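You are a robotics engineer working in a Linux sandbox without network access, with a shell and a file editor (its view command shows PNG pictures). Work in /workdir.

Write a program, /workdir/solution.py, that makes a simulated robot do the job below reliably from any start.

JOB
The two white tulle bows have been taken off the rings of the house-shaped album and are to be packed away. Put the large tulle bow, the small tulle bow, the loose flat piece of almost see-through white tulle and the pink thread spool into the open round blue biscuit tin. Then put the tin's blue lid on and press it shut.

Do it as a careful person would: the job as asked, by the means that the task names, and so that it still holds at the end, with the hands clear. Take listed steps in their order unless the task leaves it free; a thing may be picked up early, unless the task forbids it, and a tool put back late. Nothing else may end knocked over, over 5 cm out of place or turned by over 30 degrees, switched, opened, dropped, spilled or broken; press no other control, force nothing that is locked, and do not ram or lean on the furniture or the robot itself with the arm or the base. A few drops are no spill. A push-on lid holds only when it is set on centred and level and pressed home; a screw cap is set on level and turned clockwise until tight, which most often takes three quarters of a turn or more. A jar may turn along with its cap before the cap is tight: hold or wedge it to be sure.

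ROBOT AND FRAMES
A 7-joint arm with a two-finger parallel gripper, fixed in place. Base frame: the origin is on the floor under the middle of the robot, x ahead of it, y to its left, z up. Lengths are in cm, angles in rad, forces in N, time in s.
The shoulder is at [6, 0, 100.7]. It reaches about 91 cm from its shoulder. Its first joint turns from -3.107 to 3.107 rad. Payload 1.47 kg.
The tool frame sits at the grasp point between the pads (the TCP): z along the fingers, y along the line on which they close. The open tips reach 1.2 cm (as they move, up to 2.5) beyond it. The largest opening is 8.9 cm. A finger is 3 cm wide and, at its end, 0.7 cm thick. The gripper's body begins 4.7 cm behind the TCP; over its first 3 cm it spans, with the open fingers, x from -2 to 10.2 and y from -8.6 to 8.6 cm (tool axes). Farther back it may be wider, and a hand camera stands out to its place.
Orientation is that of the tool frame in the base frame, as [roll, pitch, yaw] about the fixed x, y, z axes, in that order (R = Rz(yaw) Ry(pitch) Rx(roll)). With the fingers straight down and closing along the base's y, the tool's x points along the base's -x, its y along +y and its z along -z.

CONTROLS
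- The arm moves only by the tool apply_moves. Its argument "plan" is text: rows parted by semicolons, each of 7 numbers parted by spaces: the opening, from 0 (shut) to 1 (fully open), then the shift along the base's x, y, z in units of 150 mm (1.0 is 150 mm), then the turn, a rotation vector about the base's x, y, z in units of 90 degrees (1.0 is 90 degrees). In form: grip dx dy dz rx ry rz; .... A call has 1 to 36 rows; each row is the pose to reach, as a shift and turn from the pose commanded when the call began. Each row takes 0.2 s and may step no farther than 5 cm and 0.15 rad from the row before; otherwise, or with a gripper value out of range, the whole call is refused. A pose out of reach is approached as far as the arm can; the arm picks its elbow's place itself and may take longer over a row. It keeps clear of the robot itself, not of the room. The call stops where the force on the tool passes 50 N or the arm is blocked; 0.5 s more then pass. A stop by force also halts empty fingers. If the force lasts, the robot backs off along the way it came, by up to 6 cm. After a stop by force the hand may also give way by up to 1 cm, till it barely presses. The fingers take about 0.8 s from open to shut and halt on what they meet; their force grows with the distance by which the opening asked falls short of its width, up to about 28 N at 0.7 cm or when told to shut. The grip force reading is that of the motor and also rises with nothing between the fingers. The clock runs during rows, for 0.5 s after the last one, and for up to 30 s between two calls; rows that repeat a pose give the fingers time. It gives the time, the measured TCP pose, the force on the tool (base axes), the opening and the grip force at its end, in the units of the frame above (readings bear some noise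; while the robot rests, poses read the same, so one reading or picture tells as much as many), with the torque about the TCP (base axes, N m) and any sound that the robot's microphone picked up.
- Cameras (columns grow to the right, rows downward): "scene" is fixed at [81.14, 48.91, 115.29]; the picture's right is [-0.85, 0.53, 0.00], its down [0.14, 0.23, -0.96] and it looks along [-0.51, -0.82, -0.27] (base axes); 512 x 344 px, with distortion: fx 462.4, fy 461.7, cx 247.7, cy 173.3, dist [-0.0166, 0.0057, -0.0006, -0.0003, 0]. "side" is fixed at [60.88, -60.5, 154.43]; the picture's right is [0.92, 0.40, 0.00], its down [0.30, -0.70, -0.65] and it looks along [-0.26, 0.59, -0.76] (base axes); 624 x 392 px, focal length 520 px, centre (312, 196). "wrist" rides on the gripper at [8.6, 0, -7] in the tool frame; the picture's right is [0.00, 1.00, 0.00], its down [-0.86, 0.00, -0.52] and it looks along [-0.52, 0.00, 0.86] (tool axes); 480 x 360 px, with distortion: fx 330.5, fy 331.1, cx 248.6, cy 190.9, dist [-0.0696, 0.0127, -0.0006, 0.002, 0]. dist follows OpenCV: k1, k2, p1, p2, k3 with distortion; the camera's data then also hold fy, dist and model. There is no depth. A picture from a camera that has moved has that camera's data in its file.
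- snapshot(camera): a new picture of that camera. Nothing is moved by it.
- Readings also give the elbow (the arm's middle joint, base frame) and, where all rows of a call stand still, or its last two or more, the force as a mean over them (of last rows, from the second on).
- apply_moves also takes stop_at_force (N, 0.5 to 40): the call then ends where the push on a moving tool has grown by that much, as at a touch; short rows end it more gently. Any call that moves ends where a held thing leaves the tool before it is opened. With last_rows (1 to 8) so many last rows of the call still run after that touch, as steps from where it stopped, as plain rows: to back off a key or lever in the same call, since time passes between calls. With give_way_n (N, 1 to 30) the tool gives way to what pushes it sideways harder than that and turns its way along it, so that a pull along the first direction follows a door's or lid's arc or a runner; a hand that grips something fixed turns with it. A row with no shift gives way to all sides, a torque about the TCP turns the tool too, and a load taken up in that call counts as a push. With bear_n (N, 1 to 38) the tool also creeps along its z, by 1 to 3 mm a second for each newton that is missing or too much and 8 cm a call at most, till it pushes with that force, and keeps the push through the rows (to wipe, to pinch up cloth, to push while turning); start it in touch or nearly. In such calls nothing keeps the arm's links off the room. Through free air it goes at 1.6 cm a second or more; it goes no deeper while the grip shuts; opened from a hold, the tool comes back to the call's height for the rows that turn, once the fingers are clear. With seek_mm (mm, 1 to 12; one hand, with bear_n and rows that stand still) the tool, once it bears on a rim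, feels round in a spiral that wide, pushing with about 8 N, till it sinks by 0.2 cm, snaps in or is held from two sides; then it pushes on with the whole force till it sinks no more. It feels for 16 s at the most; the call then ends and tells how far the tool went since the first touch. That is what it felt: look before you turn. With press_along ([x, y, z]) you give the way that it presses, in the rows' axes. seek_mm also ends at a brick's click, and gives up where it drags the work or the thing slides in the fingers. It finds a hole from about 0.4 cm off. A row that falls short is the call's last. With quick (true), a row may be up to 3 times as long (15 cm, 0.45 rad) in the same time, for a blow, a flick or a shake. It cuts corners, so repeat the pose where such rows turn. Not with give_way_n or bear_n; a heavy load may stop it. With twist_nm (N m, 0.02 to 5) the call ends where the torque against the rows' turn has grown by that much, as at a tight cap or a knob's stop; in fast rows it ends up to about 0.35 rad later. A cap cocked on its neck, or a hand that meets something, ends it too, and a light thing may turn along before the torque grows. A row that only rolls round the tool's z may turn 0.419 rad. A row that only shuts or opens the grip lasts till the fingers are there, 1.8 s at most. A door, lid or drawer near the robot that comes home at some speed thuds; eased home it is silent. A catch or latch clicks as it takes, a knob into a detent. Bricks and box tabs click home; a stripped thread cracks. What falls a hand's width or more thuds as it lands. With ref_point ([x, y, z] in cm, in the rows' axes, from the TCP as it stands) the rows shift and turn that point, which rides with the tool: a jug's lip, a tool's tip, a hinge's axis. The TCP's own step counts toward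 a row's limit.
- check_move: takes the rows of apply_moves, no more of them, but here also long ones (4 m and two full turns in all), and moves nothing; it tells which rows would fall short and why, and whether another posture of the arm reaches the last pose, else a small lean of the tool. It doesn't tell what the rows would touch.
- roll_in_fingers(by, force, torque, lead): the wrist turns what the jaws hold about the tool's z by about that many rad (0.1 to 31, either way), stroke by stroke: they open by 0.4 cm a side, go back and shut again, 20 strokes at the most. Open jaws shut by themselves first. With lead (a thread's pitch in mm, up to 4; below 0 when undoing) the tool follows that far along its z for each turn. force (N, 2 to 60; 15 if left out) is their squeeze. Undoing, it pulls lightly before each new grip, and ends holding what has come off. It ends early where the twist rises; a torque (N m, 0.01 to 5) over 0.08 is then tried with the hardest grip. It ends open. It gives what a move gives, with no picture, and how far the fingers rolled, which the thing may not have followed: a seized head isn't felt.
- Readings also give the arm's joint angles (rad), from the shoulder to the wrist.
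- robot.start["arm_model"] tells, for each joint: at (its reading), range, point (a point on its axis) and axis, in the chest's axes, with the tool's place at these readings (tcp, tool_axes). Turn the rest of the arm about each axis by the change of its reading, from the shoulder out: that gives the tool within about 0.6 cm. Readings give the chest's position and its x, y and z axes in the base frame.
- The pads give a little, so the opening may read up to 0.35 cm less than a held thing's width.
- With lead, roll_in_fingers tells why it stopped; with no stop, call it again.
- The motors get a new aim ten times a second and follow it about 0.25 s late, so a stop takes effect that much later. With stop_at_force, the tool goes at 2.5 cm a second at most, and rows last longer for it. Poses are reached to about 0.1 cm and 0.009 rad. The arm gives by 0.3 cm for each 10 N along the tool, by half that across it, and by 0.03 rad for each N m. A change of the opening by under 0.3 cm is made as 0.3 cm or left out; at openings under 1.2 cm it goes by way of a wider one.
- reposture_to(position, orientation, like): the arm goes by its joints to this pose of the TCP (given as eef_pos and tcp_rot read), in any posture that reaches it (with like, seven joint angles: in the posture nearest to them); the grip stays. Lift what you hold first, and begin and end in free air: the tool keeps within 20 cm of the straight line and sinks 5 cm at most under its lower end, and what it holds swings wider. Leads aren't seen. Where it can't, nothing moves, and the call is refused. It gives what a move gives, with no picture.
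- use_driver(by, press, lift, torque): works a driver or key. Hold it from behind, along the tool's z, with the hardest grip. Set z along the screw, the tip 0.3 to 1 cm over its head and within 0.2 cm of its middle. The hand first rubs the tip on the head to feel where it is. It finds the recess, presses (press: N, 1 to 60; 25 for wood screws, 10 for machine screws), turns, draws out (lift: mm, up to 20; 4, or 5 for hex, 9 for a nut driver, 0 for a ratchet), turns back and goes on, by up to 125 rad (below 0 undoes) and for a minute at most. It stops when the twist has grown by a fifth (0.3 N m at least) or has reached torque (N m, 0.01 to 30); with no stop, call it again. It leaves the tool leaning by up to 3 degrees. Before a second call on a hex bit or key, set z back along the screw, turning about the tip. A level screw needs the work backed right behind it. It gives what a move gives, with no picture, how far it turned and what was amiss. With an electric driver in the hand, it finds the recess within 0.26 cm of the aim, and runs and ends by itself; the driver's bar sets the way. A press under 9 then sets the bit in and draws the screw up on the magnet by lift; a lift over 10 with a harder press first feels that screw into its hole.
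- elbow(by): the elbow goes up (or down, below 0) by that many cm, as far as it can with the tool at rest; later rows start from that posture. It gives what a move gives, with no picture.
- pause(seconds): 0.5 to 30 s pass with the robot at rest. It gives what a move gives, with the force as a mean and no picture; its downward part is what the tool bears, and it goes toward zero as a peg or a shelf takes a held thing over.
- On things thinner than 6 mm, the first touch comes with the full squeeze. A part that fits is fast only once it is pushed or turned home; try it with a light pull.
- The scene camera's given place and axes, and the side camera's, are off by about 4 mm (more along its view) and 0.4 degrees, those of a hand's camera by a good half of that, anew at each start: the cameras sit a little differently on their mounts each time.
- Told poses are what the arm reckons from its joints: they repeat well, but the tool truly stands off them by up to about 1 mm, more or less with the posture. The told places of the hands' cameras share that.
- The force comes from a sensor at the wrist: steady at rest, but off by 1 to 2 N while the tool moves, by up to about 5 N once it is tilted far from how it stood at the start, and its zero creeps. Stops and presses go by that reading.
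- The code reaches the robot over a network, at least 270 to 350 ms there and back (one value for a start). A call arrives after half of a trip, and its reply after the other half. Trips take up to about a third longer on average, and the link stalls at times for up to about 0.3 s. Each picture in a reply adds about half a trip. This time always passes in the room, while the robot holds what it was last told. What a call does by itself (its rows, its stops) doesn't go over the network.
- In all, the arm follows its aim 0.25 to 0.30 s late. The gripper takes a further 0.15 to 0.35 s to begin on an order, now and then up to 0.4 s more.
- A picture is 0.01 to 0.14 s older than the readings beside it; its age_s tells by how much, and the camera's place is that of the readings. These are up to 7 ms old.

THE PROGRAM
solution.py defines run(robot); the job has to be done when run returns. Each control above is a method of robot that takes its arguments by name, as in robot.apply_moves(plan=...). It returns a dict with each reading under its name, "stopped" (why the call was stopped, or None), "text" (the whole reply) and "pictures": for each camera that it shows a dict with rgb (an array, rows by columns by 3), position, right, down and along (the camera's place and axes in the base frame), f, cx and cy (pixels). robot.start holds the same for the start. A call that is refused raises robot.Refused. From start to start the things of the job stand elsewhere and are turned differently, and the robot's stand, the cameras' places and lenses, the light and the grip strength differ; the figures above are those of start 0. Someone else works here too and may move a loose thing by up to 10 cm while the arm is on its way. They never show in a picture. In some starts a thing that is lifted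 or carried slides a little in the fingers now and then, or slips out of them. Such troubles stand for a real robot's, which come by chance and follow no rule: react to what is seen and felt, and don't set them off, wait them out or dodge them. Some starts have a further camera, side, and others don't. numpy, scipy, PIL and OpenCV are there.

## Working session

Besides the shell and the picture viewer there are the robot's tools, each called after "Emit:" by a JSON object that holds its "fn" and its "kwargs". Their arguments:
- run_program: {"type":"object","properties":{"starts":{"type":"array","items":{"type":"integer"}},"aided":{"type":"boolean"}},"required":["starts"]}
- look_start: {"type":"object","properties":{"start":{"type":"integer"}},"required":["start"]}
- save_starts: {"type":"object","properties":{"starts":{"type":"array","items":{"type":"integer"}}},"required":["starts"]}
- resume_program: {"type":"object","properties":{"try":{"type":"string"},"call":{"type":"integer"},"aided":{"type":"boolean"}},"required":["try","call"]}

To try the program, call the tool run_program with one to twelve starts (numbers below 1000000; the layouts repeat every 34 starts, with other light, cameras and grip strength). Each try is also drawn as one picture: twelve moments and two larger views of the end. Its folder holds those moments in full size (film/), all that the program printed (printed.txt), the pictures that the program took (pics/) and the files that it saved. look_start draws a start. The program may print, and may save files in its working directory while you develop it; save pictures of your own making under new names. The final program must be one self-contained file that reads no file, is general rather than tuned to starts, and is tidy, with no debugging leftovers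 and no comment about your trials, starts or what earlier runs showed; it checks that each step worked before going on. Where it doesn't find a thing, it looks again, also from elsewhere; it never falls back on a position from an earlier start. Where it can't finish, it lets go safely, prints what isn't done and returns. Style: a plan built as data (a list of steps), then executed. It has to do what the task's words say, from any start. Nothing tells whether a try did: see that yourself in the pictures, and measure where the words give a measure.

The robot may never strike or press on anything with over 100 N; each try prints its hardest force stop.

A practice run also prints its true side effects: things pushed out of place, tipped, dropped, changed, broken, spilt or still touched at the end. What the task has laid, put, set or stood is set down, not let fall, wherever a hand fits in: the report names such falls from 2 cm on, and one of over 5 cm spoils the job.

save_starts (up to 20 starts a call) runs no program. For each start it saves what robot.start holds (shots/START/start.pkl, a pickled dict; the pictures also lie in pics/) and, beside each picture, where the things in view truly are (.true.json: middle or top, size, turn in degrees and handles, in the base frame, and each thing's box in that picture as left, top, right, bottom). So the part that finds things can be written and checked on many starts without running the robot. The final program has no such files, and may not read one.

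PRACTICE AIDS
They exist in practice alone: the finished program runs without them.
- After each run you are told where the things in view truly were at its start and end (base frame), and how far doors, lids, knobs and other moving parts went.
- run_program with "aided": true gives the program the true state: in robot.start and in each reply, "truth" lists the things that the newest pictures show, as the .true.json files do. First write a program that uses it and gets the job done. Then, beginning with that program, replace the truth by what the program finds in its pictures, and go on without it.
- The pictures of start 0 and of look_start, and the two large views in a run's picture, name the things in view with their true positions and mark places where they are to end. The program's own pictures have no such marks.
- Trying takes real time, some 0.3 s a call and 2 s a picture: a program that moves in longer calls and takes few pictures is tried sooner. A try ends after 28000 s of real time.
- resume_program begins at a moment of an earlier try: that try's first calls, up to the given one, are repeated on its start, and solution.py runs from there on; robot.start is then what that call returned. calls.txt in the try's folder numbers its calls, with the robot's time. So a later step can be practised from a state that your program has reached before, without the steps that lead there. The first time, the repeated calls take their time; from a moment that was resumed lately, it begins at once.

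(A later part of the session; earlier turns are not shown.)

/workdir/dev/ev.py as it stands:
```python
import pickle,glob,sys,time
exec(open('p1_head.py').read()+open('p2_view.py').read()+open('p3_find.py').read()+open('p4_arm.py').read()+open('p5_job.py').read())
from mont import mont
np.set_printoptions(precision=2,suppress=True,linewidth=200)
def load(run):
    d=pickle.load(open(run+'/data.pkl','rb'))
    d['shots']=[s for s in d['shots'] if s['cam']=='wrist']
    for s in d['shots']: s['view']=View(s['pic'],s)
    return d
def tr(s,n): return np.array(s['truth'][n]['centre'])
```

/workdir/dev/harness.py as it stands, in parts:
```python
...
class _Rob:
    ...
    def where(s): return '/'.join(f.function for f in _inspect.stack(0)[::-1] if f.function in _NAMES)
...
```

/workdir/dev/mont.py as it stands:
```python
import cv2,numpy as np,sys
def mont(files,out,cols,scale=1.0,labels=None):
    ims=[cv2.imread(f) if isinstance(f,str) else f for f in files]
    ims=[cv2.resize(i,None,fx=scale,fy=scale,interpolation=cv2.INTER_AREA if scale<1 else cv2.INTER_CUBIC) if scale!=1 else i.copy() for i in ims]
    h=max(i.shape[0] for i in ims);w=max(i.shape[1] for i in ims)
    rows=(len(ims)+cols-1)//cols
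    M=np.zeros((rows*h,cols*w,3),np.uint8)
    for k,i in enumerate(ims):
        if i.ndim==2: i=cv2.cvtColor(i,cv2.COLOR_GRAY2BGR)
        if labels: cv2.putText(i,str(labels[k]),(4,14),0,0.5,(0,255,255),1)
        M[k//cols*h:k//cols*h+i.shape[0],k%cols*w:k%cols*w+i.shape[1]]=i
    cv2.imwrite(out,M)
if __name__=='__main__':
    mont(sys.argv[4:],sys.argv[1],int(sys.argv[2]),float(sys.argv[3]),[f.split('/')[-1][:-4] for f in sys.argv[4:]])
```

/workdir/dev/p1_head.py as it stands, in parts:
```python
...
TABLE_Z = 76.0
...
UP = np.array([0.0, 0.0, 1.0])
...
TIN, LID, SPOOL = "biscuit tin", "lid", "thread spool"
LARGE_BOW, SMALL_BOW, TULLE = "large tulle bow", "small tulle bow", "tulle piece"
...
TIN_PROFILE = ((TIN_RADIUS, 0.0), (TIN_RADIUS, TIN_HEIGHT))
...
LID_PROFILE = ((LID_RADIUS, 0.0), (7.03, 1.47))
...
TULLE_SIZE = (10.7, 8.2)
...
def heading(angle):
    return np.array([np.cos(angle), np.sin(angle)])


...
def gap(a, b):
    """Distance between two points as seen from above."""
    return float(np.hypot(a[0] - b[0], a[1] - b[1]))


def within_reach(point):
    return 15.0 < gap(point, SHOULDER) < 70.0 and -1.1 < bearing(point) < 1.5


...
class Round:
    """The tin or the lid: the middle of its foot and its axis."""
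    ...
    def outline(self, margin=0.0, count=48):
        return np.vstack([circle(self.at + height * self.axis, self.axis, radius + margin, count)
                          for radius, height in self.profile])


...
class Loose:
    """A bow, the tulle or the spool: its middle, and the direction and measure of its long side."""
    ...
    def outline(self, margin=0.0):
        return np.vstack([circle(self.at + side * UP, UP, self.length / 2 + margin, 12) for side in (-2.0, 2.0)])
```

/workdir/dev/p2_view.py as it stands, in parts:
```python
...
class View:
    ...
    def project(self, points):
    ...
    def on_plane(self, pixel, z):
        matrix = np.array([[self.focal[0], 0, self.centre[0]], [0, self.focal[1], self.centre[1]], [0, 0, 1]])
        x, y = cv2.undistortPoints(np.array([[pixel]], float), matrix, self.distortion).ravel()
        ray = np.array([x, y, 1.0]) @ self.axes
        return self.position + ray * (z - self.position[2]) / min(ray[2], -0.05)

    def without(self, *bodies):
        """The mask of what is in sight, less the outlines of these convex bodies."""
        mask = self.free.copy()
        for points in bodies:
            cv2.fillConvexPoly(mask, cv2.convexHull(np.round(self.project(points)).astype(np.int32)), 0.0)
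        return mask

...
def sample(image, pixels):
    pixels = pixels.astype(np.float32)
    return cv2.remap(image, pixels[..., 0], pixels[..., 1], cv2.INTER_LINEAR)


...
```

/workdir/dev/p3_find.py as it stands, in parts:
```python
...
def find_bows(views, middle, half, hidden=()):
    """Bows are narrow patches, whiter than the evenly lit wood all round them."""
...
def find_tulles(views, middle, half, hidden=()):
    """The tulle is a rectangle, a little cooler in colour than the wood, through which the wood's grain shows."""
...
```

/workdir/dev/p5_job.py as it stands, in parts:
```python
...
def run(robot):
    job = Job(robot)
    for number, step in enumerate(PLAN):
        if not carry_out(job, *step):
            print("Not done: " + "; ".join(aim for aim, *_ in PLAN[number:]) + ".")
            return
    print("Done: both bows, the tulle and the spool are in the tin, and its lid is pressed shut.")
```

Emit:
{"fn": "run_program", "kwargs": {"starts": [7,12,14,16,17,18,19,22], "aided": true}}

```text
start 7: the program ran to its end; ended at 240 s after 133 calls; force stops 0; side effects: none; picture: runs/010_start7/film.png
truly, at the start (base frame, cm): tulle piece middle [45.4, 4.7, 76.3], its own corners [[40.8, 10.1, 76.0], [41.6, -0.6, 76.0], [49.8, -0.6, 76.0], [49.0, 10.1, 76.0]], 100% lying open; biscuit tin middle [37.7, 19.1, 78.5], turned 6.0 degrees; thread spool middle [29.7, 44.0, 78.1], turned 3.0 degrees; large tulle bow middle [56.4, 17.0, 77.2], its own corners [[58.1, 11.4, 77.7], [54.1, 17.9, 76.4], [59.1, 20.5, 77.3], [57.6, 22.7, 78.1]], 49% lying open; small tulle bow middle [61.0, 33.8, 76.7], its own corners [[62.9, 35.7, 79.1], [63.2, 33.7, 78.8], [62.6, 31.4, 78.4], [62.3, 37.0, 78.7]], 35% lying open; large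 tulle bow knot middle [65.3, -13.0, 95.4], turned to 0.0 degrees (shut 0.0, open 188.0); small tulle bow knot middle [63.8, -21.6, 95.4], turned to 0.0 degrees (shut 0.0, open 188.0); album cover middle [62.9, -17.0, 86.0], turned to 24.8 degrees (shut 0.0, open 255.0); striped album page middle [66.0, -17.0, 84.7], turned to 9.2 degrees (shut 0.0, open 255.0); flowered album page middle [66.5, -17.5, 85.0], turned to 9.6 degrees (shut 0.0, open 255.0)
truly, at the end (base frame, cm): tulle piece middle [38.1, 19.8, 77.9], its own corners [[35.9, 24.8, 76.6], [33.1, 19.8, 79.6], [38.9, 14.2, 80.7], [43.3, 21.4, 76.9]], 74% lying open; biscuit tin middle [37.7, 19.1, 78.5], turned 6.0 degrees; thread spool middle [35.8, 22.0, 78.7], turned -28.0 degrees; large tulle bow middle [38.6, 16.0, 77.2], its own corners [[33.9, 14.0, 79.6], [38.4, 17.9, 77.2], [42.7, 15.8, 78.0], [43.0, 18.5, 77.7]], 50% lying open; small tulle bow middle [34.6, 19.0, 77.2], its own corners [[37.0, 18.8, 77.5], [35.1, 17.9, 79.2], [34.7, 16.6, 78.2], [38.1, 18.7, 77.2]], 28% lying open; lid middle [37.7, 19.1, 81.2], turned -108.0 degrees; large tulle bow knot middle [65.3, -13.0, 95.4], turned to 0.0 degrees (shut 0.0, open 188.0)
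truly, parts that move: large tulle bow knot turns from 0 (shut) to 188 (open) degrees: 0 at the start, 0 to 0 on the way, 0 at the end; small tulle bow knot turns from 0 (shut) to 188 (open) degrees: 0 at the start, 0 to 0 on the way, 0 at the end; album cover turns from 0 (shut) to 255 (open) degrees: 24.8 at the start, 24.8 to 24.8 on the way, 24.8 at the end; striped album page turns from 0 (shut) to 255 (open) degrees: 9.2 at the start, 9.2 to 9.2 on the way, 9.2 at the end; flowered album page turns from 0 (shut) to 255 (open) degrees: 9.6 at the start, 9.6 to 9.6 on the way, 9.6 at the end; dotted album page turns from 0 (shut) to 255 (open) degrees: 2.8 at the start, 2.8 to 2.8 on the way, 2.8 at the end; desk lamp head turns from 0 (shut) to 50 (open) degrees: 0 at the start, 0 to 0 on the way, 0 at the end; punch lever turns from 0 (shut) to 32 (open) degrees: -0 at the start, -0 to -0 on the way, -0 at the end
Done: both bows, the tulle and the spool are in the tin, and its lid is pressed shut.

start 12: the program ran to its end; ended at 255 s after 135 calls; force stops 0; side effects: none; picture: runs/010_start12/film.png
truly, at the start (base frame, cm): tulle piece middle [40.4, -0.3, 76.3], its own corners [[35.8, 5.1, 76.0], [36.6, -5.6, 76.0], [44.8, -5.6, 76.0], [44.0, 5.1, 76.0]], 100% lying open; biscuit tin middle [42.0, 17.8, 78.5], turned -85.0 degrees; thread spool middle [24.3, 11.4, 78.1], turned 93.0 degrees; large tulle bow middle [51.4, 12.0, 77.2], its own corners [[53.1, 6.4, 77.7], [49.1, 12.9, 76.4], [54.1, 15.5, 77.3], [52.6, 17.7, 78.1]], 49% lying open; small tulle bow middle [56.0, 28.8, 76.7], its own corners [[57.9, 30.8, 79.1], [58.2, 28.7, 78.8], [57.6, 26.4, 78.4], [57.3, 32.0, 78.7]], 35% lying open; lid middle [40.0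, 38.0, 77.7], turned -90.0 degrees; window frame middle [50.4, 55.5, 76.1], turned -93.0 degrees
truly, at the end (base frame, cm): tulle piece middle [41.4, 18.0, 78.0], its own corners [[41.7, 24.2, 77.1], [35.7, 16.5, 78.5], [42.2, 12.9, 81.0], [45.9, 19.4, 80.4]], 79% lying open; biscuit tin middle [41.9, 17.8, 78.5], turned -85.0 degrees; thread spool middle [40.5, 21.0, 78.6], turned 87.0 degrees; large tulle bow middle [42.9, 14.3, 77.1], its own corners [[38.7, 13.1, 79.6], [45.5, 15.3, 76.4], [42.4, 11.8, 79.5], [44.8, 14.2, 80.8]], 43% lying open; small tulle bow middle [44.4, 17.4, 77.4], its own corners [[45.3, 15.6, 80.5], [44.8, 15.4, 79.8], [44.0, 14.8, 79.0], [48.3, 17.7, 77.3]], 33% lying open; lid middle [42.0, 17.8, 81.2], turned -113.0 degrees; card tag middle [70.8, 18.0, 76.1], turned -92.0 degrees; card tag middle [71.3, 25.6, 76.1], turned -86.0 degrees; card tag middle [71.2, 10.5, 76.1], turned -87.0 degrees; large tulle bow knot middle [60.3, -18.0, 95.4], turned to 0.0 degrees (shut 0.0, open 188.0); desk lamp head middle [82.8, 20.7, 114.1], turned to 0.0 degrees (shut 0.0, open 50.0)
truly, parts that move: large tulle bow knot turns from 0 (shut) to 188 (open) degrees: 0 at the start, 0 to 0 on the way, 0 at the end; desk lamp head turns from 0 (shut) to 50 (open) degrees: 0 at the start, 0 to 0 on the way, 0 at the end; album cover turns from 0 (shut) to 255 (open) degrees: 24.8 at the start, 24.8 to 24.8 on the way, 24.8 at the end; small tulle bow knot turns from 0 (shut) to 188 (open) degrees: 0 at the start, 0 to 0 on the way, 0 at the end; striped album page turns from 0 (shut) to 255 (open) degrees: 9.2 at the start, 9.2 to 9.2 on the way, 9.2 at the end; flowered album page turns from 0 (shut) to 255 (open) degrees: 9.6 at the start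, 9.6 to 9.6 on the way, 9.6 at the end; dotted album page turns from 0 (shut) to 255 (open) degrees: 2.8 at the start, 2.8 to 2.8 on the way, 2.8 at the end; punch lever turns from 0 (shut) to 32 (open) degrees: -0 at the start, -0 to -0 on the way, -0 at the end
Done: both bows, the tulle and the spool are in the tin, and its lid is pressed shut.

start 14: the program ran to its end; ended at 244 s after 133 calls; force stops 0; side effects: none; picture: runs/010_start14/film.png
truly, at the start (base frame, cm): tulle piece middle [45.4, -0.3, 76.3], its own corners [[40.8, 5.1, 76.0], [41.6, -5.6, 76.0], [49.8, -5.6, 76.0], [49.0, 5.1, 76.0]], 100% lying open; biscuit tin middle [35.8, 15.9, 78.5], turned -79.0 degrees; thread spool middle [26.1, 31.1, 78.1], turned 40.0 degrees; large tulle bow middle [56.4, 12.0, 77.2], its own corners [[58.1, 6.4, 77.7], [54.1, 12.9, 76.4], [59.1, 15.5, 77.3], [57.6, 17.7, 78.1]], 49% lying open; small tulle bow middle [61.0, 28.8, 76.7], its own corners [[62.9, 30.7, 79.1], [63.2, 28.7, 78.8], [62.6, 26.4, 78.4], [62.3, 32.0, 78.7]], 35% lying open; album cover middle [62.9, -22.0, 86.0], turned to 24.8 degrees (shut 0.0, open 255.0); lid middle [45.0, 38.0, 77.7], turned -90.0 degrees; striped album page middle [66.0, -22.0, 84.7], turned to 9.2 degrees (shut 0.0, open 255.0); desk lamp head middle [87.8, 20.7, 114.1], turned to 0.0 degrees (shut 0.0, open 50.0); flowered album page middle [66.5, -22.5, 85.0], turned to 9.6 degrees (shut 0.0, open 255.0); card tag middle [76.2, 10.5, 76.1], turned -87.0 degrees; card tag middle [75.8, 18.0, 76.1], turned -92.0 degrees
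truly, at the end (base frame, cm): tulle piece middle [34.8, 16.2, 77.9], its own corners [[35.6, 22.2, 77.0], [30.5, 17.8, 80.6], [34.7, 10.8, 81.0], [40.3, 16.2, 78.4]], 77% lying open; biscuit tin middle [35.8, 15.9, 78.5], turned -79.0 degrees; thread spool middle [34.5, 18.8, 78.6], turned 10.0 degrees; large tulle bow middle [38.0, 13.6, 77.1], its own corners [[32.8, 11.8, 78.3], [37.9, 15.5, 77.0], [41.5, 13.4, 79.4], [40.6, 16.6, 79.5]], 46% lying open; small tulle bow middle [32.1, 14.5, 77.3], its own corners [[32.3, 15.0, 79.8], [31.5, 12.2, 79.1], [32.4, 11.8, 77.9], [35.3, 15.0, 77.6]], 25% lying open; lid middle [35.8, 15.9, 81.3], turned -107.0 degrees
truly, parts that move: album cover turns from 0 (shut) to 255 (open) degrees: 24.8 at the start, 24.8 to 24.8 on the way, 24.8 at the end; striped album page turns from 0 (shut) to 255 (open) degrees: 9.2 at the start, 9.2 to 9.2 on the way, 9.2 at the end; desk lamp head turns from 0 (shut) to 50 (open) degrees: 0 at the start, 0 to 0 on the way, 0 at the end; flowered album page turns from 0 (shut) to 255 (open) degrees: 9.6 at the start, 9.6 to 9.6 on the way, 9.6 at the end; dotted album page turns from 0 (shut) to 255 (open) degrees: 2.8 at the start, 2.8 to 2.8 on the way, 2.8 at the end; large tulle bow knot turns from 0 (shut) to 188 (open) degrees: 0 at the start, 0 to 0 on the way, 0 at the end; punch lever turns from 0 (shut) to 32 (open) degrees: -0 at the start, -0 to -0 on the way, -0 at the end
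Done: both bows, the tulle and the spool are in the tin, and its lid is pressed shut.

start 16: the program ran to its end; ended at 688 s after 387 calls; force stops 0; side effects: none; picture: runs/010_start16/film.png
truly, at the start (base frame, cm): tulle piece middle [40.4, -5.3, 76.3], its own corners [[35.8, 0.1, 76.0], [36.6, -10.6, 76.0], [44.8, -10.6, 76.0], [44.0, 0.1, 76.0]], 100% lying open; biscuit tin middle [25.9, 16.0, 78.5], turned 9.0 degrees; thread spool middle [27.8, 40.0, 78.1], turned -170.0 degrees; large tulle bow middle [51.4, 7.0, 77.2], its own corners [[53.1, 1.4, 77.7], [49.1, 7.9, 76.4], [54.1, 10.5, 77.3], [52.6, 12.7, 78.1]], 49% lying open; small tulle bow middle [56.0, 23.9, 76.7], its own corners [[57.9, 25.8, 79.1], [58.2, 23.7, 78.8], [57.6, 21.4, 78.4], [57.3, 27.0, 78.7]], 35% lying open; album cover middle [57.9, -27.0, 86.0], turned to 24.8 degrees (shut 0.0, open 255.0); card tag middle [61.6, -22.6, 82.5], turned -100.0 degrees; striped album page middle [61.1, -27.0, 84.7], turned to 9.2 degrees (shut 0.0, open 255.0); flowered album page middle [61.6, -27.4, 85.0], turned to 9.6 degrees (shut 0.0, open 255.0); dotted album page middle [63.3, -27.7, 85.0], turned to 2.8 degrees (shut 0.0, open 255.0); mini album middle [63.1, -27.8, 86.6], turned -90.0 degrees
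truly, at the end (base frame, cm): tulle piece middle [26.0, 16.6, 77.9], its own corners [[22.7, 21.5, 77.3], [21.1, 14.4, 78.0], [28.2, 11.0, 78.3], [29.9, 19.6, 80.4]], 81% lying open; biscuit tin middle [25.9, 16.1, 78.5], turned 9.0 degrees; thread spool middle [23.5, 18.7, 78.6], turned 166.0 degrees; large tulle bow middle [30.4, 14.1, 77.2], its own corners [[27.1, 10.8, 78.6], [31.9, 16.3, 77.9], [29.4, 11.5, 78.5], [28.7, 13.7, 80.2]], 31% lying open; small tulle bow middle [27.9, 16.9, 76.9], its own corners [[28.4, 14.0, 78.3], [28.8, 14.4, 77.5], [29.9, 15.0, 76.9], [30.5, 18.7, 78.6]], 28% lying open; lid middle [25.9, 16.1, 81.3], turned -96.0 degrees
truly, parts that move: album cover turns from 0 (shut) to 255 (open) degrees: 24.8 at the start, 24.8 to 24.8 on the way, 24.8 at the end; striped album page turns from 0 (shut) to 255 (open) degrees: 9.2 at the start, 9.2 to 9.2 on the way, 9.2 at the end; flowered album page turns from 0 (shut) to 255 (open) degrees: 9.6 at the start, 9.6 to 9.6 on the way, 9.6 at the end; dotted album page turns from 0 (shut) to 255 (open) degrees: 2.8 at the start, 2.8 to 2.8 on the way, 2.8 at the end; desk lamp head turns from 0 (shut) to 50 (open) degrees: 0 at the start, 0 to 0 on the way, 0 at the end; small tulle bow knot turns from 0 (shut) to 188 (open) degrees: 0 at the start, 0 to 0 on the way, 0 at the end; large tulle bow knot turns from 0 (shut) to 188 (open) degrees: 0 at the start, 0 to 0 on the way, 0 at the end; lens lid turns from 0 (shut) to 115 (open) degrees: -0 at the start, -0 to -0 on the way, -0 at the end
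Setback (put the tulle piece into the tin): the tulle piece lies outside the tin
Setback (put the tulle piece into the tin): the tulle piece is not to be seen
Setback (put the tulle piece into the tin): the tulle piece is not to be seen
Setback (put the tulle piece into the tin): the tulle piece is not to be seen
Setback (put the tulle piece into the tin): the fingers missed the tulle piece
Done: both bows, the tulle and the spool are in the tin, and its lid is pressed shut.

start 17: the program ran to its end; ended at 253 s after 133 calls; force stops 0; side effects: none; picture: runs/010_start17/film.png
truly, at the start (base frame, cm): tulle piece middle [40.4, -5.3, 76.3], its own corners [[35.8, 0.1, 76.0], [36.6, -10.6, 76.0], [44.8, -10.6, 76.0], [44.0, 0.1, 76.0]], 100% lying open; biscuit tin middle [29.4, 10.5, 78.5], turned 67.0 degrees; thread spool middle [19.9, 42.1, 78.1], turned 79.0 degrees; large tulle bow middle [51.4, 7.0, 77.2], its own corners [[53.1, 1.4, 77.7], [49.1, 7.9, 76.4], [54.1, 10.5, 77.3], [52.6, 12.7, 78.1]], 49% lying open; small tulle bow middle [56.0, 23.8, 76.7], its own corners [[57.9, 25.8, 79.1], [58.2, 23.7, 78.8], [57.6, 21.4, 78.4], [57.3, 27.0, 78.7]], 35% lying open; lid middle [40.0, 33.0, 77.7], turned -90.0 degrees; window frame middle [50.4, 50.5, 76.1], turned -93.0 degrees
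truly, at the end (base frame, cm): tulle piece middle [29.0, 10.4, 77.4], its own corners [[26.7, 16.3, 77.7], [24.2, 7.0, 78.0], [32.1, 5.5, 77.9], [33.8, 13.3, 78.3]], 91% lying open; biscuit tin middle [29.4, 10.5, 78.5], turned 67.0 degrees; thread spool middle [28.2, 13.6, 78.6], turned 31.0 degrees; large tulle bow middle [33.2, 9.0, 78.8], its own corners [[30.2, 4.5, 78.5], [34.0, 11.1, 78.2], [32.9, 12.6, 80.8], [29.6, 12.7, 81.1]], 32% lying open; small tulle bow middle [32.6, 13.0, 77.1], its own corners [[30.3, 11.2, 76.8], [30.0, 12.0, 76.5], [30.8, 11.1, 76.6], [34.7, 11.2, 79.0]], 21% lying open; lid middle [29.4, 10.5, 81.3], turned -112.0 degrees
truly, parts that move: desk lamp head turns from 0 (shut) to 50 (open) degrees: 0 at the start, 0 to 0 on the way, 0 at the end; album cover turns from 0 (shut) to 255 (open) degrees: 24.8 at the start, 24.8 to 24.8 on the way, 24.8 at the end; striped album page turns from 0 (shut) to 255 (open) degrees: 9.2 at the start, 9.2 to 9.2 on the way, 9.2 at the end; flowered album page turns from 0 (shut) to 255 (open) degrees: 9.6 at the start, 9.6 to 9.6 on the way, 9.6 at the end; dotted album page turns from 0 (shut) to 255 (open) degrees: 2.8 at the start, 2.8 to 2.8 on the way, 2.8 at the end; small tulle bow knot turns from 0 (shut) to 188 (open) degrees: 0 at the start, 0 to 0 on the way, 0 at the end; large tulle bow knot turns from 0 (shut) to 188 (open) degrees: 0 at the start, 0 to 0 on the way, 0 at the end; punch lever turns from 0 (shut) to 32 (open) degrees: -0 at the start, -0 to -0 on the way, -0 at the end
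Done: both bows, the tulle and the spool are in the tin, and its lid is pressed shut.

start 18: the program ran to its end; ended at 246 s after 133 calls; force stops 0; side effects: none; picture: runs/010_start18/film.png
truly, at the start (base frame, cm): tulle piece middle [40.4, 4.7, 76.3], its own corners [[35.8, 10.1, 76.0], [36.6, -0.6, 76.0], [44.8, -0.6, 76.0], [44.0, 10.1, 76.0]], 100% lying open; biscuit tin middle [38.5, 20.3, 78.5], turned 147.0 degrees; thread spool middle [21.7, 37.6, 78.1], turned -101.0 degrees; large tulle bow middle [51.3, 17.0, 77.2], its own corners [[53.1, 11.4, 77.7], [49.1, 17.9, 76.4], [54.1, 20.5, 77.3], [52.6, 22.7, 78.1]], 51% lying open; small tulle bow middle [56.0, 33.8, 76.7], its own corners [[57.9, 35.8, 79.1], [58.2, 33.7, 78.8], [57.6, 31.4, 78.4], [57.3, 37.0, 78.7]], 35% lying open; small tulle bow knot middle [58.8, -21.6, 95.4], turned to 0.0 degrees (shut 0.0, open 188.0); album cover middle [57.9, -17.0, 86.0], turned to 24.8 degrees (shut 0.0, open 255.0); card tag middle [61.6, -12.6, 82.5], turned -100.0 degrees; striped album page middle [61.0, -17.0, 84.7], turned to 9.2 degrees (shut 0.0, open 255.0); flowered album page middle [61.5, -17.5, 85.0], turned to 9.6 degrees (shut 0.0, open 255.0); dotted album page middle [63.3, -17.7, 85.0], turned to 2.8 degrees (shut 0.0, open 255.0); mini album middle [63.1, -17.8, 86.6], turned -90.0 degrees; striped photo flap middle [62.6, -22.0, 82.6], turned to 0.0 degrees (shut 0.0, open 165.0)
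truly, at the end (base frame, cm): tulle piece middle [37.7, 20.6, 77.5], its own corners [[37.0, 26.3, 76.5], [32.3, 21.0, 78.8], [37.2, 14.8, 79.5], [43.0, 20.8, 77.0]], 83% lying open; biscuit tin middle [38.5, 20.4, 78.5], turned 147.0 degrees; thread spool middle [36.6, 23.0, 78.6], turned -137.0 degrees; large tulle bow middle [40.9, 19.8, 76.9], its own corners [[43.0, 16.7, 80.1], [39.8, 22.2, 76.4], [44.4, 19.9, 78.3], [43.0, 22.5, 79.8]], 53% lying open; small tulle bow middle [34.3, 18.9, 77.5], its own corners [[37.2, 19.7, 76.9], [36.6, 17.4, 77.5], [36.4, 16.8, 76.6], [36.6, 21.6, 76.4]], 30% lying open; lid middle [38.5, 20.4, 81.2], turned -111.0 degrees; card tag middle [70.8, 23.0, 76.1], turned -92.0 degrees; card tag middle [71.2, 15.5, 76.1], turned -87.0 degrees; card tag middle [71.3, 30.6, 76.1], turned -86.0 degrees
truly, parts that move: small tulle bow knot turns from 0 (shut) to 188 (open) degrees: 0 at the start, 0 to 0 on the way, 0 at the end; album cover turns from 0 (shut) to 255 (open) degrees: 24.8 at the start, 24.8 to 24.8 on the way, 24.8 at the end; striped album page turns from 0 (shut) to 255 (open) degrees: 9.2 at the start, 9.2 to 9.2 on the way, 9.2 at the end; flowered album page turns from 0 (shut) to 255 (open) degrees: 9.6 at the start, 9.6 to 9.6 on the way, 9.6 at the end; dotted album page turns from 0 (shut) to 255 (open) degrees: 2.8 at the start, 2.8 to 2.8 on the way, 2.8 at the end; striped photo flap turns from 0 (shut) to 165 (open) degrees: 0 at the start, 0 to 0 on the way, 0 at the end; large tulle bow knot turns from 0 (shut) to 188 (open) degrees: 0 at the start, 0 to 0 on the way, 0 at the end; desk lamp head turns from 0 (shut) to 50 (open) degrees: 0 at the start, 0 to 0 on the way, 0 at the end
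Done: both bows, the tulle and the spool are in the tin, and its lid is pressed shut.

start 19: the program ran to its end; ended at 380 s after 218 calls; force stops 0; side effects: none; picture: runs/010_start19/film.png
truly, at the start (base frame, cm): tulle piece middle [40.4, -0.3, 76.3], its own corners [[35.8, 5.1, 76.0], [36.6, -5.6, 76.0], [44.8, -5.6, 76.0], [44.0, 5.1, 76.0]], 100% lying open; biscuit tin middle [24.6, 18.8, 78.5], turned 173.0 degrees; thread spool middle [41.4, 49.1, 78.1], turned 97.0 degrees; large tulle bow middle [51.4, 12.0, 77.2], its own corners [[53.1, 6.4, 77.7], [49.1, 12.9, 76.4], [54.1, 15.5, 77.3], [52.6, 17.7, 78.1]], 49% lying open; small tulle bow middle [56.0, 28.8, 76.7], its own corners [[57.9, 30.8, 79.1], [58.2, 28.7, 78.8], [57.6, 26.4, 78.4], [57.3, 32.0, 78.7]], 35% lying open; lid middle [40.0, 38.0, 77.7], turned -90.0 degrees
truly, at the end (base frame, cm): tulle piece middle [24.3, 18.5, 77.7], its own corners [[20.8, 23.9, 76.5], [19.8, 15.3, 78.0], [27.5, 13.1, 79.4], [28.2, 22.3, 79.0]], 89% lying open; biscuit tin middle [24.6, 18.8, 78.5], turned 173.0 degrees; thread spool middle [22.1, 21.1, 78.6], turned 74.0 degrees; large tulle bow middle [25.8, 16.7, 77.7], its own corners [[22.4, 12.8, 79.1], [24.3, 18.0, 77.5], [28.5, 19.7, 77.5], [28.5, 21.4, 78.2]], 45% lying open; small tulle bow middle [26.8, 19.5, 76.8], its own corners [[30.5, 21.0, 78.0], [28.4, 16.5, 76.6], [27.0, 15.9, 77.2], [29.8, 21.5, 79.1]], 41% lying open; lid middle [24.7, 18.8, 81.2], turned -94.0 degrees
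truly, parts that move: album cover turns from 0 (shut) to 255 (open) degrees: 24.8 at the start, 24.8 to 24.8 on the way, 24.8 at the end; striped album page turns from 0 (shut) to 255 (open) degrees: 9.2 at the start, 9.2 to 9.2 on the way, 9.2 at the end; flowered album page turns from 0 (shut) to 255 (open) degrees: 9.6 at the start, 9.6 to 9.6 on the way, 9.6 at the end; dotted album page turns from 0 (shut) to 255 (open) degrees: 2.8 at the start, 2.8 to 2.8 on the way, 2.8 at the end; large tulle bow knot turns from 0 (shut) to 188 (open) degrees: 0 at the start, 0 to 0 on the way, 0 at the end; lens lid turns from 0 (shut) to 115 (open) degrees: -0 at the start, -0 to -0 on the way, -0 at the end; magnifier head turns from 0 (shut) to 50 (open) degrees: 0 at the start, 0 to 0 on the way, 0 at the end; small tulle bow knot turns from 0 (shut) to 188 (open) degrees: 0 at the start, 0 to 0 on the way, 0 at the end
Done: both bows, the tulle and the spool are in the tin, and its lid is pressed shut.

start 22: the program ran to its end; ended at 245 s after 136 calls; force stops 0; side effects: none; picture: runs/010_start22/film.png
truly, at the start (base frame, cm): tulle piece middle [45.4, -0.3, 76.3], its own corners [[40.8, 5.1, 76.0], [41.6, -5.6, 76.0], [49.8, -5.6, 76.0], [49.0, 5.1, 76.0]], 100% lying open; biscuit tin middle [46.5, 14.3, 78.5], turned -166.0 degrees; thread spool middle [30.5, 41.4, 78.1], turned -99.0 degrees; large tulle bow middle [56.3, 12.0, 77.2], its own corners [[58.1, 6.4, 77.7], [54.1, 12.9, 76.4], [59.1, 15.5, 77.3], [57.6, 17.7, 78.1]], 51% lying open; small tulle bow middle [61.0, 28.8, 76.7], its own corners [[62.9, 30.7, 79.1], [63.2, 28.7, 78.8], [62.6, 26.4, 78.4], [62.3, 32.0, 78.7]], 35% lying open; lid middle [45.0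, 38.0, 77.7], turned -90.0 degrees; card tag middle [75.8, 18.0, 76.1], turned -92.0 degrees; card tag middle [76.3, 25.6, 76.1], turned -86.0 degrees; card tag middle [76.2, 10.5, 76.1], turned -87.0 degrees; desk lamp head middle [87.8, 20.7, 114.1], turned to 0.0 degrees (shut 0.0, open 50.0)
truly, at the end (base frame, cm): tulle piece middle [47.9, 14.9, 78.1], its own corners [[45.8, 20.7, 77.6], [43.0, 12.6, 80.2], [50.8, 10.6, 81.0], [52.5, 16.6, 76.4]], 83% lying open; biscuit tin middle [46.5, 14.3, 78.5], turned -166.0 degrees; thread spool middle [44.8, 17.2, 78.7], turned -138.0 degrees; large tulle bow middle [49.4, 12.1, 77.8], its own corners [[44.4, 12.7, 76.8], [50.4, 13.6, 76.4], [52.5, 13.0, 79.9], [52.2, 14.3, 81.0]], 38% lying open; small tulle bow middle [44.0, 16.7, 76.9], its own corners [[47.0, 13.8, 76.8], [42.9, 15.5, 79.3], [41.6, 15.9, 79.1], [48.5, 15.2, 77.1]], 36% lying open; lid middle [46.6, 14.3, 81.2], turned -116.0 degrees; card tag middle [75.8, 18.0, 76.1], turned -92.0 degrees; card tag middle [76.2, 10.5, 76.1], turned -87.0 degrees; card tag middle [76.3, 25.6, 76.1], turned -86.0 degrees; card tag middle [66.6, -17.6, 82.5], turned -100.0 degrees; album cover middle [62.9, -22.0, 86.0], turned to 24.8 degrees (shut 0.0, open 255.0); desk lamp head middle [87.8, 20.7, 114.1], turned to 0.0 degrees (shut 0.0, open 50.0); striped album page middle [66.0, -22.0, 84.7], turned to 9.2 degrees (shut 0.0, open 255.0)
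truly, parts that move: desk lamp head turns from 0 (shut) to 50 (open) degrees: 0 at the start, 0 to 0 on the way, 0 at the end; album cover turns from 0 (shut) to 255 (open) degrees: 24.8 at the start, 24.8 to 24.8 on the way, 24.8 at the end; striped album page turns from 0 (shut) to 255 (open) degrees: 9.2 at the start, 9.2 to 9.2 on the way, 9.2 at the end; flowered album page turns from 0 (shut) to 255 (open) degrees: 9.6 at the start, 9.6 to 9.6 on the way, 9.6 at the end; dotted album page turns from 0 (shut) to 255 (open) degrees: 2.8 at the start, 2.8 to 2.8 on the way, 2.8 at the end; large tulle bow knot turns from 0 (shut) to 188 (open) degrees: 0 at the start, 0 to 0 on the way, 0 at the end; punch lever turns from 0 (shut) to 32 (open) degrees: -0 at the start, -0 to -0 on the way, -0 at the end
Done: both bows, the tulle and the spool are in the tin, and its lid is pressed shut.
```

```bash
cd /workdir/runs; for r in 010_start19 010_start16; do echo $r; grep "SNAP\|STEP\|!!" $r/log.txt | awk '{ if ($1=="=="||$1=="!!") {print substr($0,1,100); p=""} else if ($2!=p) {print $2,$4; p=$2} }' | head -48 | tail -42; done
```

```text
010_start19
find_things/locate/sweep 0
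find_things/locate/search/look_at 10
find_things/locate/sweep 15
find_things/locate/search/look_at 29
== STEP find the things True {'biscu': [24.31, 18.78, 76.03], 'lid': [40.0, 37.81, 75.77], 'threa': 
pack/take_cloth/hover 31
pack/put_in_tin/hover 32
pack/is_packed/look_around/look_at 33
pack/is_packed/search/look_at 35
== STEP put the large tulle bow into the tin True {'biscu': [24.28, 18.8, 76.08], 'lid': [40.0, 37.8
pack/take_cloth/hover 36
pack/take_cloth/hover/locate/look_around/look_at 38
pack/take_cloth/hover/locate/sweep 40
pack/take_cloth/hover/locate/search/look_at 50
pack/put_in_tin/hover 53
pack/is_packed/look_around/look_at 54
pack/is_packed/search/look_at 56
== STEP put the small tulle bow into the tin True {'biscu': [24.3, 18.76, 76.04], 'lid': [40.0, 37.8
pack/take_cloth/hover 57
pack/put_in_tin/hover 58
pack/is_packed/look_around/look_at 59
== STEP put the tulle piece into the tin True {'biscu': [24.31, 18.79, 76.07], 'lid': [40.0, 37.81, 
pack/take_spool/hover 61
pack/take_spool/hover/locate/look_around/look_at 62
pack/take_spool/hover/locate/search/look_at 64
pack/take_spool/hover 65
pack/put_in_tin/hover 66
pack/is_packed/look_around/look_at 67
== STEP put the thread spool into the tin True {'biscu': [24.29, 18.78, 76.08], 'lid': [40.0, 37.81,
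put_lid_on/hover 69
put_lid_on/take_lid/hover 70
put_lid_on/lid_offset 71
== STEP put the lid on True {'biscu': [24.32, 18.8, 76.01], 'lid': [24.32, 18.8, 79.61], 'threa': [2
press_lid_shut/hover 72
== STEP press the lid shut True {'biscu': [24.32, 18.8, 76.01], 'lid': [24.36, 18.78, 79.4], 'threa'
== STEP take the hand clear True {'biscu': [24.32, 18.8, 76.01], 'lid': [24.36, 18.78, 79.4], 'threa
!! Done: both bows, the tulle and the spool are in the tin, and its lid is pressed shut.
010_start16
pack/is_packed/search/look_at 20
== STEP put the large tulle bow into the tin True {'biscu': [25.66, 16.06, 76.17], 'lid': [39.74, 32
pack/take_cloth/hover 21
pack/put_in_tin/hover 22
pack/is_packed/look_around/look_at 23
pack/is_packed/search/look_at 25
== STEP put the small tulle bow into the tin True {'biscu': [25.65, 16.04, 76.17], 'lid': [39.74, 32
pack/take_cloth/hover 26
pack/put_in_tin/hover 27
pack/is_packed/look_around/look_at 28
pack/is_packed/search/look_at 30
!! Setback (put the tulle piece into the tin): the tulle piece lies outside the tin
pack/is_packed/look_around/look_at 31
pack/is_packed/search/look_at 33
pack/take_cloth/hover 34
pack/take_cloth/hover/locate/look_around/look_at 35
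pack/take_cloth/hover/locate/sweep 37
pack/take_cloth/hover/locate/search/look_at 47
pack/take_cloth/hover/locate/sweep 48
pack/take_cloth/hover/locate/search/look_at 62
!! Setback (put the tulle piece into the tin): the tulle piece is not to be seen
pack/is_packed/look_around/look_at 64
pack/is_packed/search/look_at 66
pack/take_cloth/hover 67
pack/take_cloth/hover/locate/look_around/look_at 68
pack/take_cloth/hover/locate/sweep 70
pack/take_cloth/hover/locate/search/look_at 80
pack/take_cloth/hover/locate/sweep 81
pack/take_cloth/hover/locate/search/look_at 95
!! Setback (put the tulle piece into the tin): the tulle piece is not to be seen
pack/is_packed/look_around/look_at 97
pack/is_packed/search/look_at 99
pack/take_cloth/hover 100
pack/take_cloth/hover/locate/look_around/look_at 101
pack/take_cloth/hover/locate/sweep 103
pack/take_cloth/hover/locate/search/look_at 113
pack/take_cloth/hover/locate/sweep 114
pack/take_cloth/hover/locate/search/look_at 128
!! Setback (put the tulle piece into the tin): the tulle piece is not to be seen
pack/is_packed/look_around/look_at 130
pack/is_packed/search/look_at 132
pack/take_cloth/hover 133
```

```bash
cd /workdir/dev; grep -A6 "STEP find" ../runs/010_start19/log.txt | cut -c1-260 | head -4; cat > t.py <<'E'
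from ev import *
A=load('../runs/010_start19')['shots']; B=load('../runs/010_start16')['shots']
L=[(A,10),(A,12),(A,14),(A,29),(A,36),(A,37),(A,35),(B,30),(B,20)]
ims=[np.ascontiguousarray(S[i]['pic']['rgb'][...,::-1]) for S,i in L]
mont(ims,'m.png',3,0.9,[i for _,i in L])
for S,i in L[:]+[(A,11),(A,13),(A,30),(A,31),(A,52)]:
    v=S[i]['view']; mid=v.on_plane((248,150),76)
    print(i,S[i]['eef_pos'],'tul',[(t.at[:2],round(float(t.score),3)) for t in find_tulles([v],mid,6,[])],'bows',[(t.at[:2],round(float(t.length),1),round(float(t.score),1)) for t in find_bows([v],mid,6,[])])
E
python t.py
```

```text
== STEP find the things True {'biscu': [24.31, 18.78, 76.03], 'lid': [40.0, 37.81, 75.77], 'threa': [41.41, 48.86, 78.15], 'large': [56.24, 28.25, 77.2], 'small': [51.15, 14.0, 77.2], 'tulle': [39.96, -0.02, 76.2]}
   T biscuit tin [24.6 18.8 78.5] 0 [76.0, 81.0]
   T lid [15.4 19.2 77.7] 0 [76.0, 79.4]
   T thread spool [16.8 30.3 78.1] 0 [76.0, 80.3]
10 [21.68, 21.45, 102.02] tul [] bows []
12 [36.75, 44.34, 102.0] tul [] bows []
14 [47.29, 12.47, 101.94] tul [] bows []
29 [47.31, 12.4, 102.01] tul [] bows [(array([51.19, 14.15]), 7.2, 1.5)]
36 [51.25, 13.98, 88.02] tul [] bows [(array([51.06, 12.55]), 10.1, 5.2)]
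37 [51.12, 12.63, 87.99] tul [] bows [(array([53.33,  0.01]), 10.6, 5.6)]
35 [4.18, 26.53, 102.04] tul [] bows []
30 [28.82, 7.35, 102.03] tul [(array([24.97,  2.27]), 0.067)] bows []
20 [6.57, 26.33, 101.99] tul [] bows []
11 [36.57, 35.54, 101.97] tul [] bows []
13 [52.41, 27.22, 102.04] tul [] bows [(array([56.28, 28.25]), 7.6, 3.3)]
30 [39.19, 3.32, 101.95] tul [(array([40.08, -0.28]), 0.079)] bows []
31 [56.2, 28.4, 87.96] tul [] bows [(array([67.72, 25.44]), 6.8, 6.7), (array([56.31, 28.48]), 7.4, 5.3)]
52 [47.46, 13.66, 102.0] tul [] bows [(array([51.15, 12.63]), 10.0, 3.2), (array([42.06,  1.78]), 6.2, 1.1)]
```

View /workdir/dev/m.png

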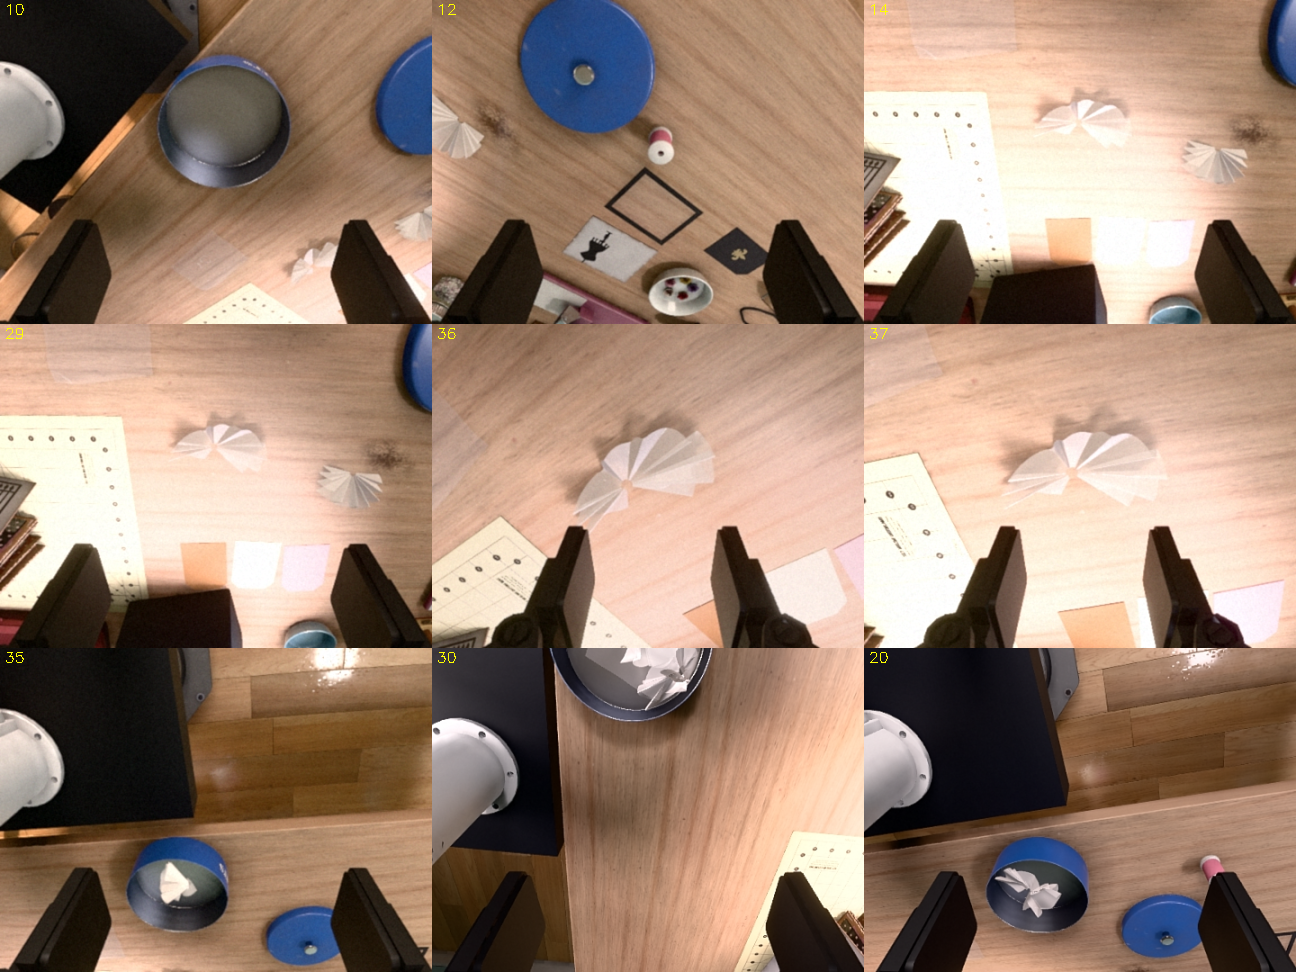

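```bash
cd /workdir/dev; cat > t4.py <<'E'
from ev import *
from multiprocessing import Pool
def crisp(view,t,hidden,d=0.25):
    layer=cv2.GaussianBlur(view.coolness,(0,0),0.7); free=view.without(*hidden); out=[]; br=[]
    for k in range(4):
        depth,length=TULLE_SIZE if k%2==0 else TULLE_SIZE[::-1]
        o=heading(t.angle+k*np.pi/2); a=np.array([-o[1],o[0]])
        s=np.linspace(-0.4,0.4,40)*length; off=np.arange(-1.5,1.51,0.125); sl=np.arange(-0.2,0.21,0.04)
        best=np.nan; bb=np.nan
        for m in sl:
            P=t.at[:2]+(depth/2+off[:,None,None]+m*s[None,:,None])*o+s[None,:,None]*a
            px=view.project(np.dstack([P,np.full(P.shape[:2],TABLE_Z+.1)]))
            v=sample(layer,px); ok=sample(free,px)>.99; b=sample(view.brightness,px)
            n=int(round(2*d/0.125)); st=np.where(ok[:-n]&ok[n:],v[:-n]-v[n:],np.nan)
            good=np.isfinite(st).sum(1)>15
            if good.any():
                e=np.nanmedian(st[good],axis=1)
                if not e.max()<=best: best=e.max(); bb=np.nanmedian(np.where(np.isfinite(st),b[:-n]-b[n:],np.nan)[good][e.argmax()])
        out.append(best); br.append(bb)
    return np.array(out),np.array(br)
def work(run):
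    import warnings; warnings.simplefilter('ignore')
    d=load(run); R=[]
    for k,s in enumerate(d['shots']):
        T=s['truth']
        if TULLE not in T or TIN not in T or s['gripper_width']<3: continue
        hid=[Round(TIN_PROFILE,np.array([*tr(s,TIN)[:2],76.])).outline(.3)]
        if LID in T: hid.append(Round(LID_PROFILE,tr(s,LID)-1.7*UP).outline(.3))
        if SPOOL in T: hid.append(Loose(tr(s,SPOOL),0,4.3).outline(.3))
        v=s['view']; mid=v.on_plane((248,150),76)
        if k>70: break
        for t in find_tulles([v],mid,10,hid):
            if within_reach(t.at) and gap(t.at,mid)<17:
                e,b=crisp(v,t,hid)
                R.append(dict(run=run[8:],k=k,z=s['eef_pos'][2],at=t.at,angle=t.angle,score=t.score,e=e,b=b,err=gap(t.at,tr(s,TULLE)),off=gap(t.at,mid)))
    return R
if __name__=='__main__':
    runs=[r for r in sorted(glob.glob('../runs/00[689]_*')+glob.glob('../runs/010_*')) if glob.glob(r+'/data.pkl')]
    with Pool(2) as p: R=sum(p.map(work,runs,1),[])
    pickle.dump(R,open('tul3.pkl','wb')); print(len(R))
E
time python t4.py 2>&1 | tail -3
cat > t3.py <<'E'
from ev import *
import warnings; warnings.simplefilter('ignore')
R=pickle.load(open('tul3.pkl','rb'))
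for r in R:
    e=r['e']; r['c']=min(np.nanmax(e[::2]),np.nanmax(e[1::2])); s=np.sort(e); r['lo']=s[0]; r['s2']=s[1]; r['bm']=np.nanmedian(r['b']); r['blo']=np.nanmin(r['b'])
    r['rel']=r['lo']/r['score']; r['rel2']=r['s2']/r['score']
T=[r for r in R if r['err']<1.5]; F=[r for r in R if r['err']>3]
print(len(T),len(F))
for key in ('score','c','lo','s2','rel','rel2','bm','blo'):
    print(key,'true',[round(float(x),3) for x in np.nanpercentile([r[key] for r in T],[0,2,5,10,25,50,90])],'false',[round(float(x),3) for x in np.nanpercentile([r[key] for r in F],[25,50,75,90,95,98,100])])
f=lambda a:[round(float(x),3) for x in a]
for r in sorted(F,key=lambda r:-r['lo'])[:8]: print(r['run'],r['k'],r['z'],r['at'][:2],round(r['off']),round(float(r['score']),3),f(r['e']),f(r['b']))
print()
for r in sorted(T,key=lambda r:r['lo'])[:8]: print(r['run'],r['k'],r['z'],r['at'][:2],round(r['off']),round(float(r['score']),3),f(r['e']),f(r['b']))
E
python t3.py
```

```text
436
222 213
score true [0.041, 0.045, 0.053, 0.058, 0.064, 0.074, 0.092] false [0.039, 0.047, 0.059, 0.068, 0.076, 0.086, 0.107]
c true [0.002, 0.061, 0.069, 0.071, 0.081, 0.094, 0.12] false [0.024, 0.044, 0.068, 0.143, 0.156, 0.18, 0.218]
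lo true [-0.004, 0.002, 0.014, 0.033, 0.056, 0.066, 0.078] false [0.006, 0.011, 0.017, 0.024, 0.029, 0.034, 0.071]
s2 true [0.047, 0.057, 0.065, 0.068, 0.073, 0.079, 0.092] false [0.016, 0.024, 0.041, 0.054, 0.078, 0.093, 0.196]
rel true [-0.046, 0.034, 0.184, 0.527, 0.791, 0.856, 1.062] false [0.114, 0.228, 0.369, 0.524, 0.68, 0.754, 1.634]
rel2 true [0.766, 0.819, 0.847, 0.903, 0.989, 1.066, 1.284] false [0.285, 0.529, 0.816, 1.09, 1.541, 1.905, 2.87]
bm true [0.013, 0.028, 0.031, 0.036, 0.042, 0.051, 0.068] false [0.035, 0.064, 0.089, 0.107, 0.116, 0.144, 0.225]
blo true [-0.035, -0.004, 0.006, 0.016, 0.022, 0.027, 0.037] false [0.003, 0.014, 0.023, 0.036, 0.042, 0.057, 0.071]
010_start12 15 102.0 [70.66 26.03] 13 0.043 [0.107, 0.071, 0.088, 0.083] [0.068, 0.051, 0.049, 0.042]
009_start22 8 105.03 [53.95 26.9 ] 16 0.047 [0.052, 0.047, 0.04, 0.037] [0.06, 0.083, 0.061, 0.1]
008_start22 8 105.02 [54.04 26.91] 16 0.049 [0.04, 0.048, 0.037, 0.035] [0.057, 0.09, 0.08, 0.097]
006_start22 12 95.93 [49.19 25.82] 13 0.044 [0.035, 0.056, 0.051, 0.07] [0.043, 0.116, 0.112, 0.146]
006_start22 8 104.95 [53.8  26.77] 16 0.049 [0.042, 0.05, 0.045, 0.034] [0.06, 0.094, 0.071, 0.094]
008_start22 23 105.07 [53.95 26.83] 16 0.05 [0.044, 0.05, 0.043, 0.033] [0.071, 0.095, 0.079, 0.1]
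010_start7 15 101.95 [30.83  4.71] 15 0.049 [0.047, 0.211, 0.033, 0.113] [0.102, 0.215, 0.041, 0.148]
006_start10 14 95.96 [ 26.23 -10.94] 16 0.043 [0.033, 0.112, nan, 0.08] [0.034, 0.135, nan, 0.096]

006_start22 2 105.98 [44.88  0.96] 17 0.087 [0.139, 0.118, -0.004, 0.073] [0.199, 0.105, -0.016, 0.014]
008_start22 17 105.96 [44.84  0.86] 16 0.092 [0.168, 0.123, -0.001, 0.075] [0.207, 0.099, -0.004, 0.029]
006_start22 20 96.03 [45.15 -0.43] 12 0.083 [-0.001, 0.128, 0.088, 0.085] [0.059, 0.072, 0.062, 0.034]
009_start33 23 101.95 [40.79 -5.72] 5 0.058 [0.002, 0.139, 0.073, 0.081] [0.011, 0.094, 0.034, 0.038]
006_start22 10 95.96 [45.62 -1.13] 15 0.084 [0.002, 0.132, nan, 0.085] [0.033, 0.076, nan, 0.038]
006_start26 10 95.99 [40.41  0.16] 14 0.078 [0.117, 0.122, 0.003, 0.078] [0.069, 0.078, -0.001, 0.028]
008_start5 45 102.92 [45.45 -0.24] 14 0.053 [0.084, 0.099, 0.005, 0.047] [0.055, 0.094, -0.002, 0.023]
006_start31 10 96.01 [40.08 -5.55] 15 0.081 [0.109, 0.126, 0.009, 0.079] [0.076, 0.082, -0.001, 0.039]
real	1m14.047s
user	2m20.636s
sys	0m2.548s
```

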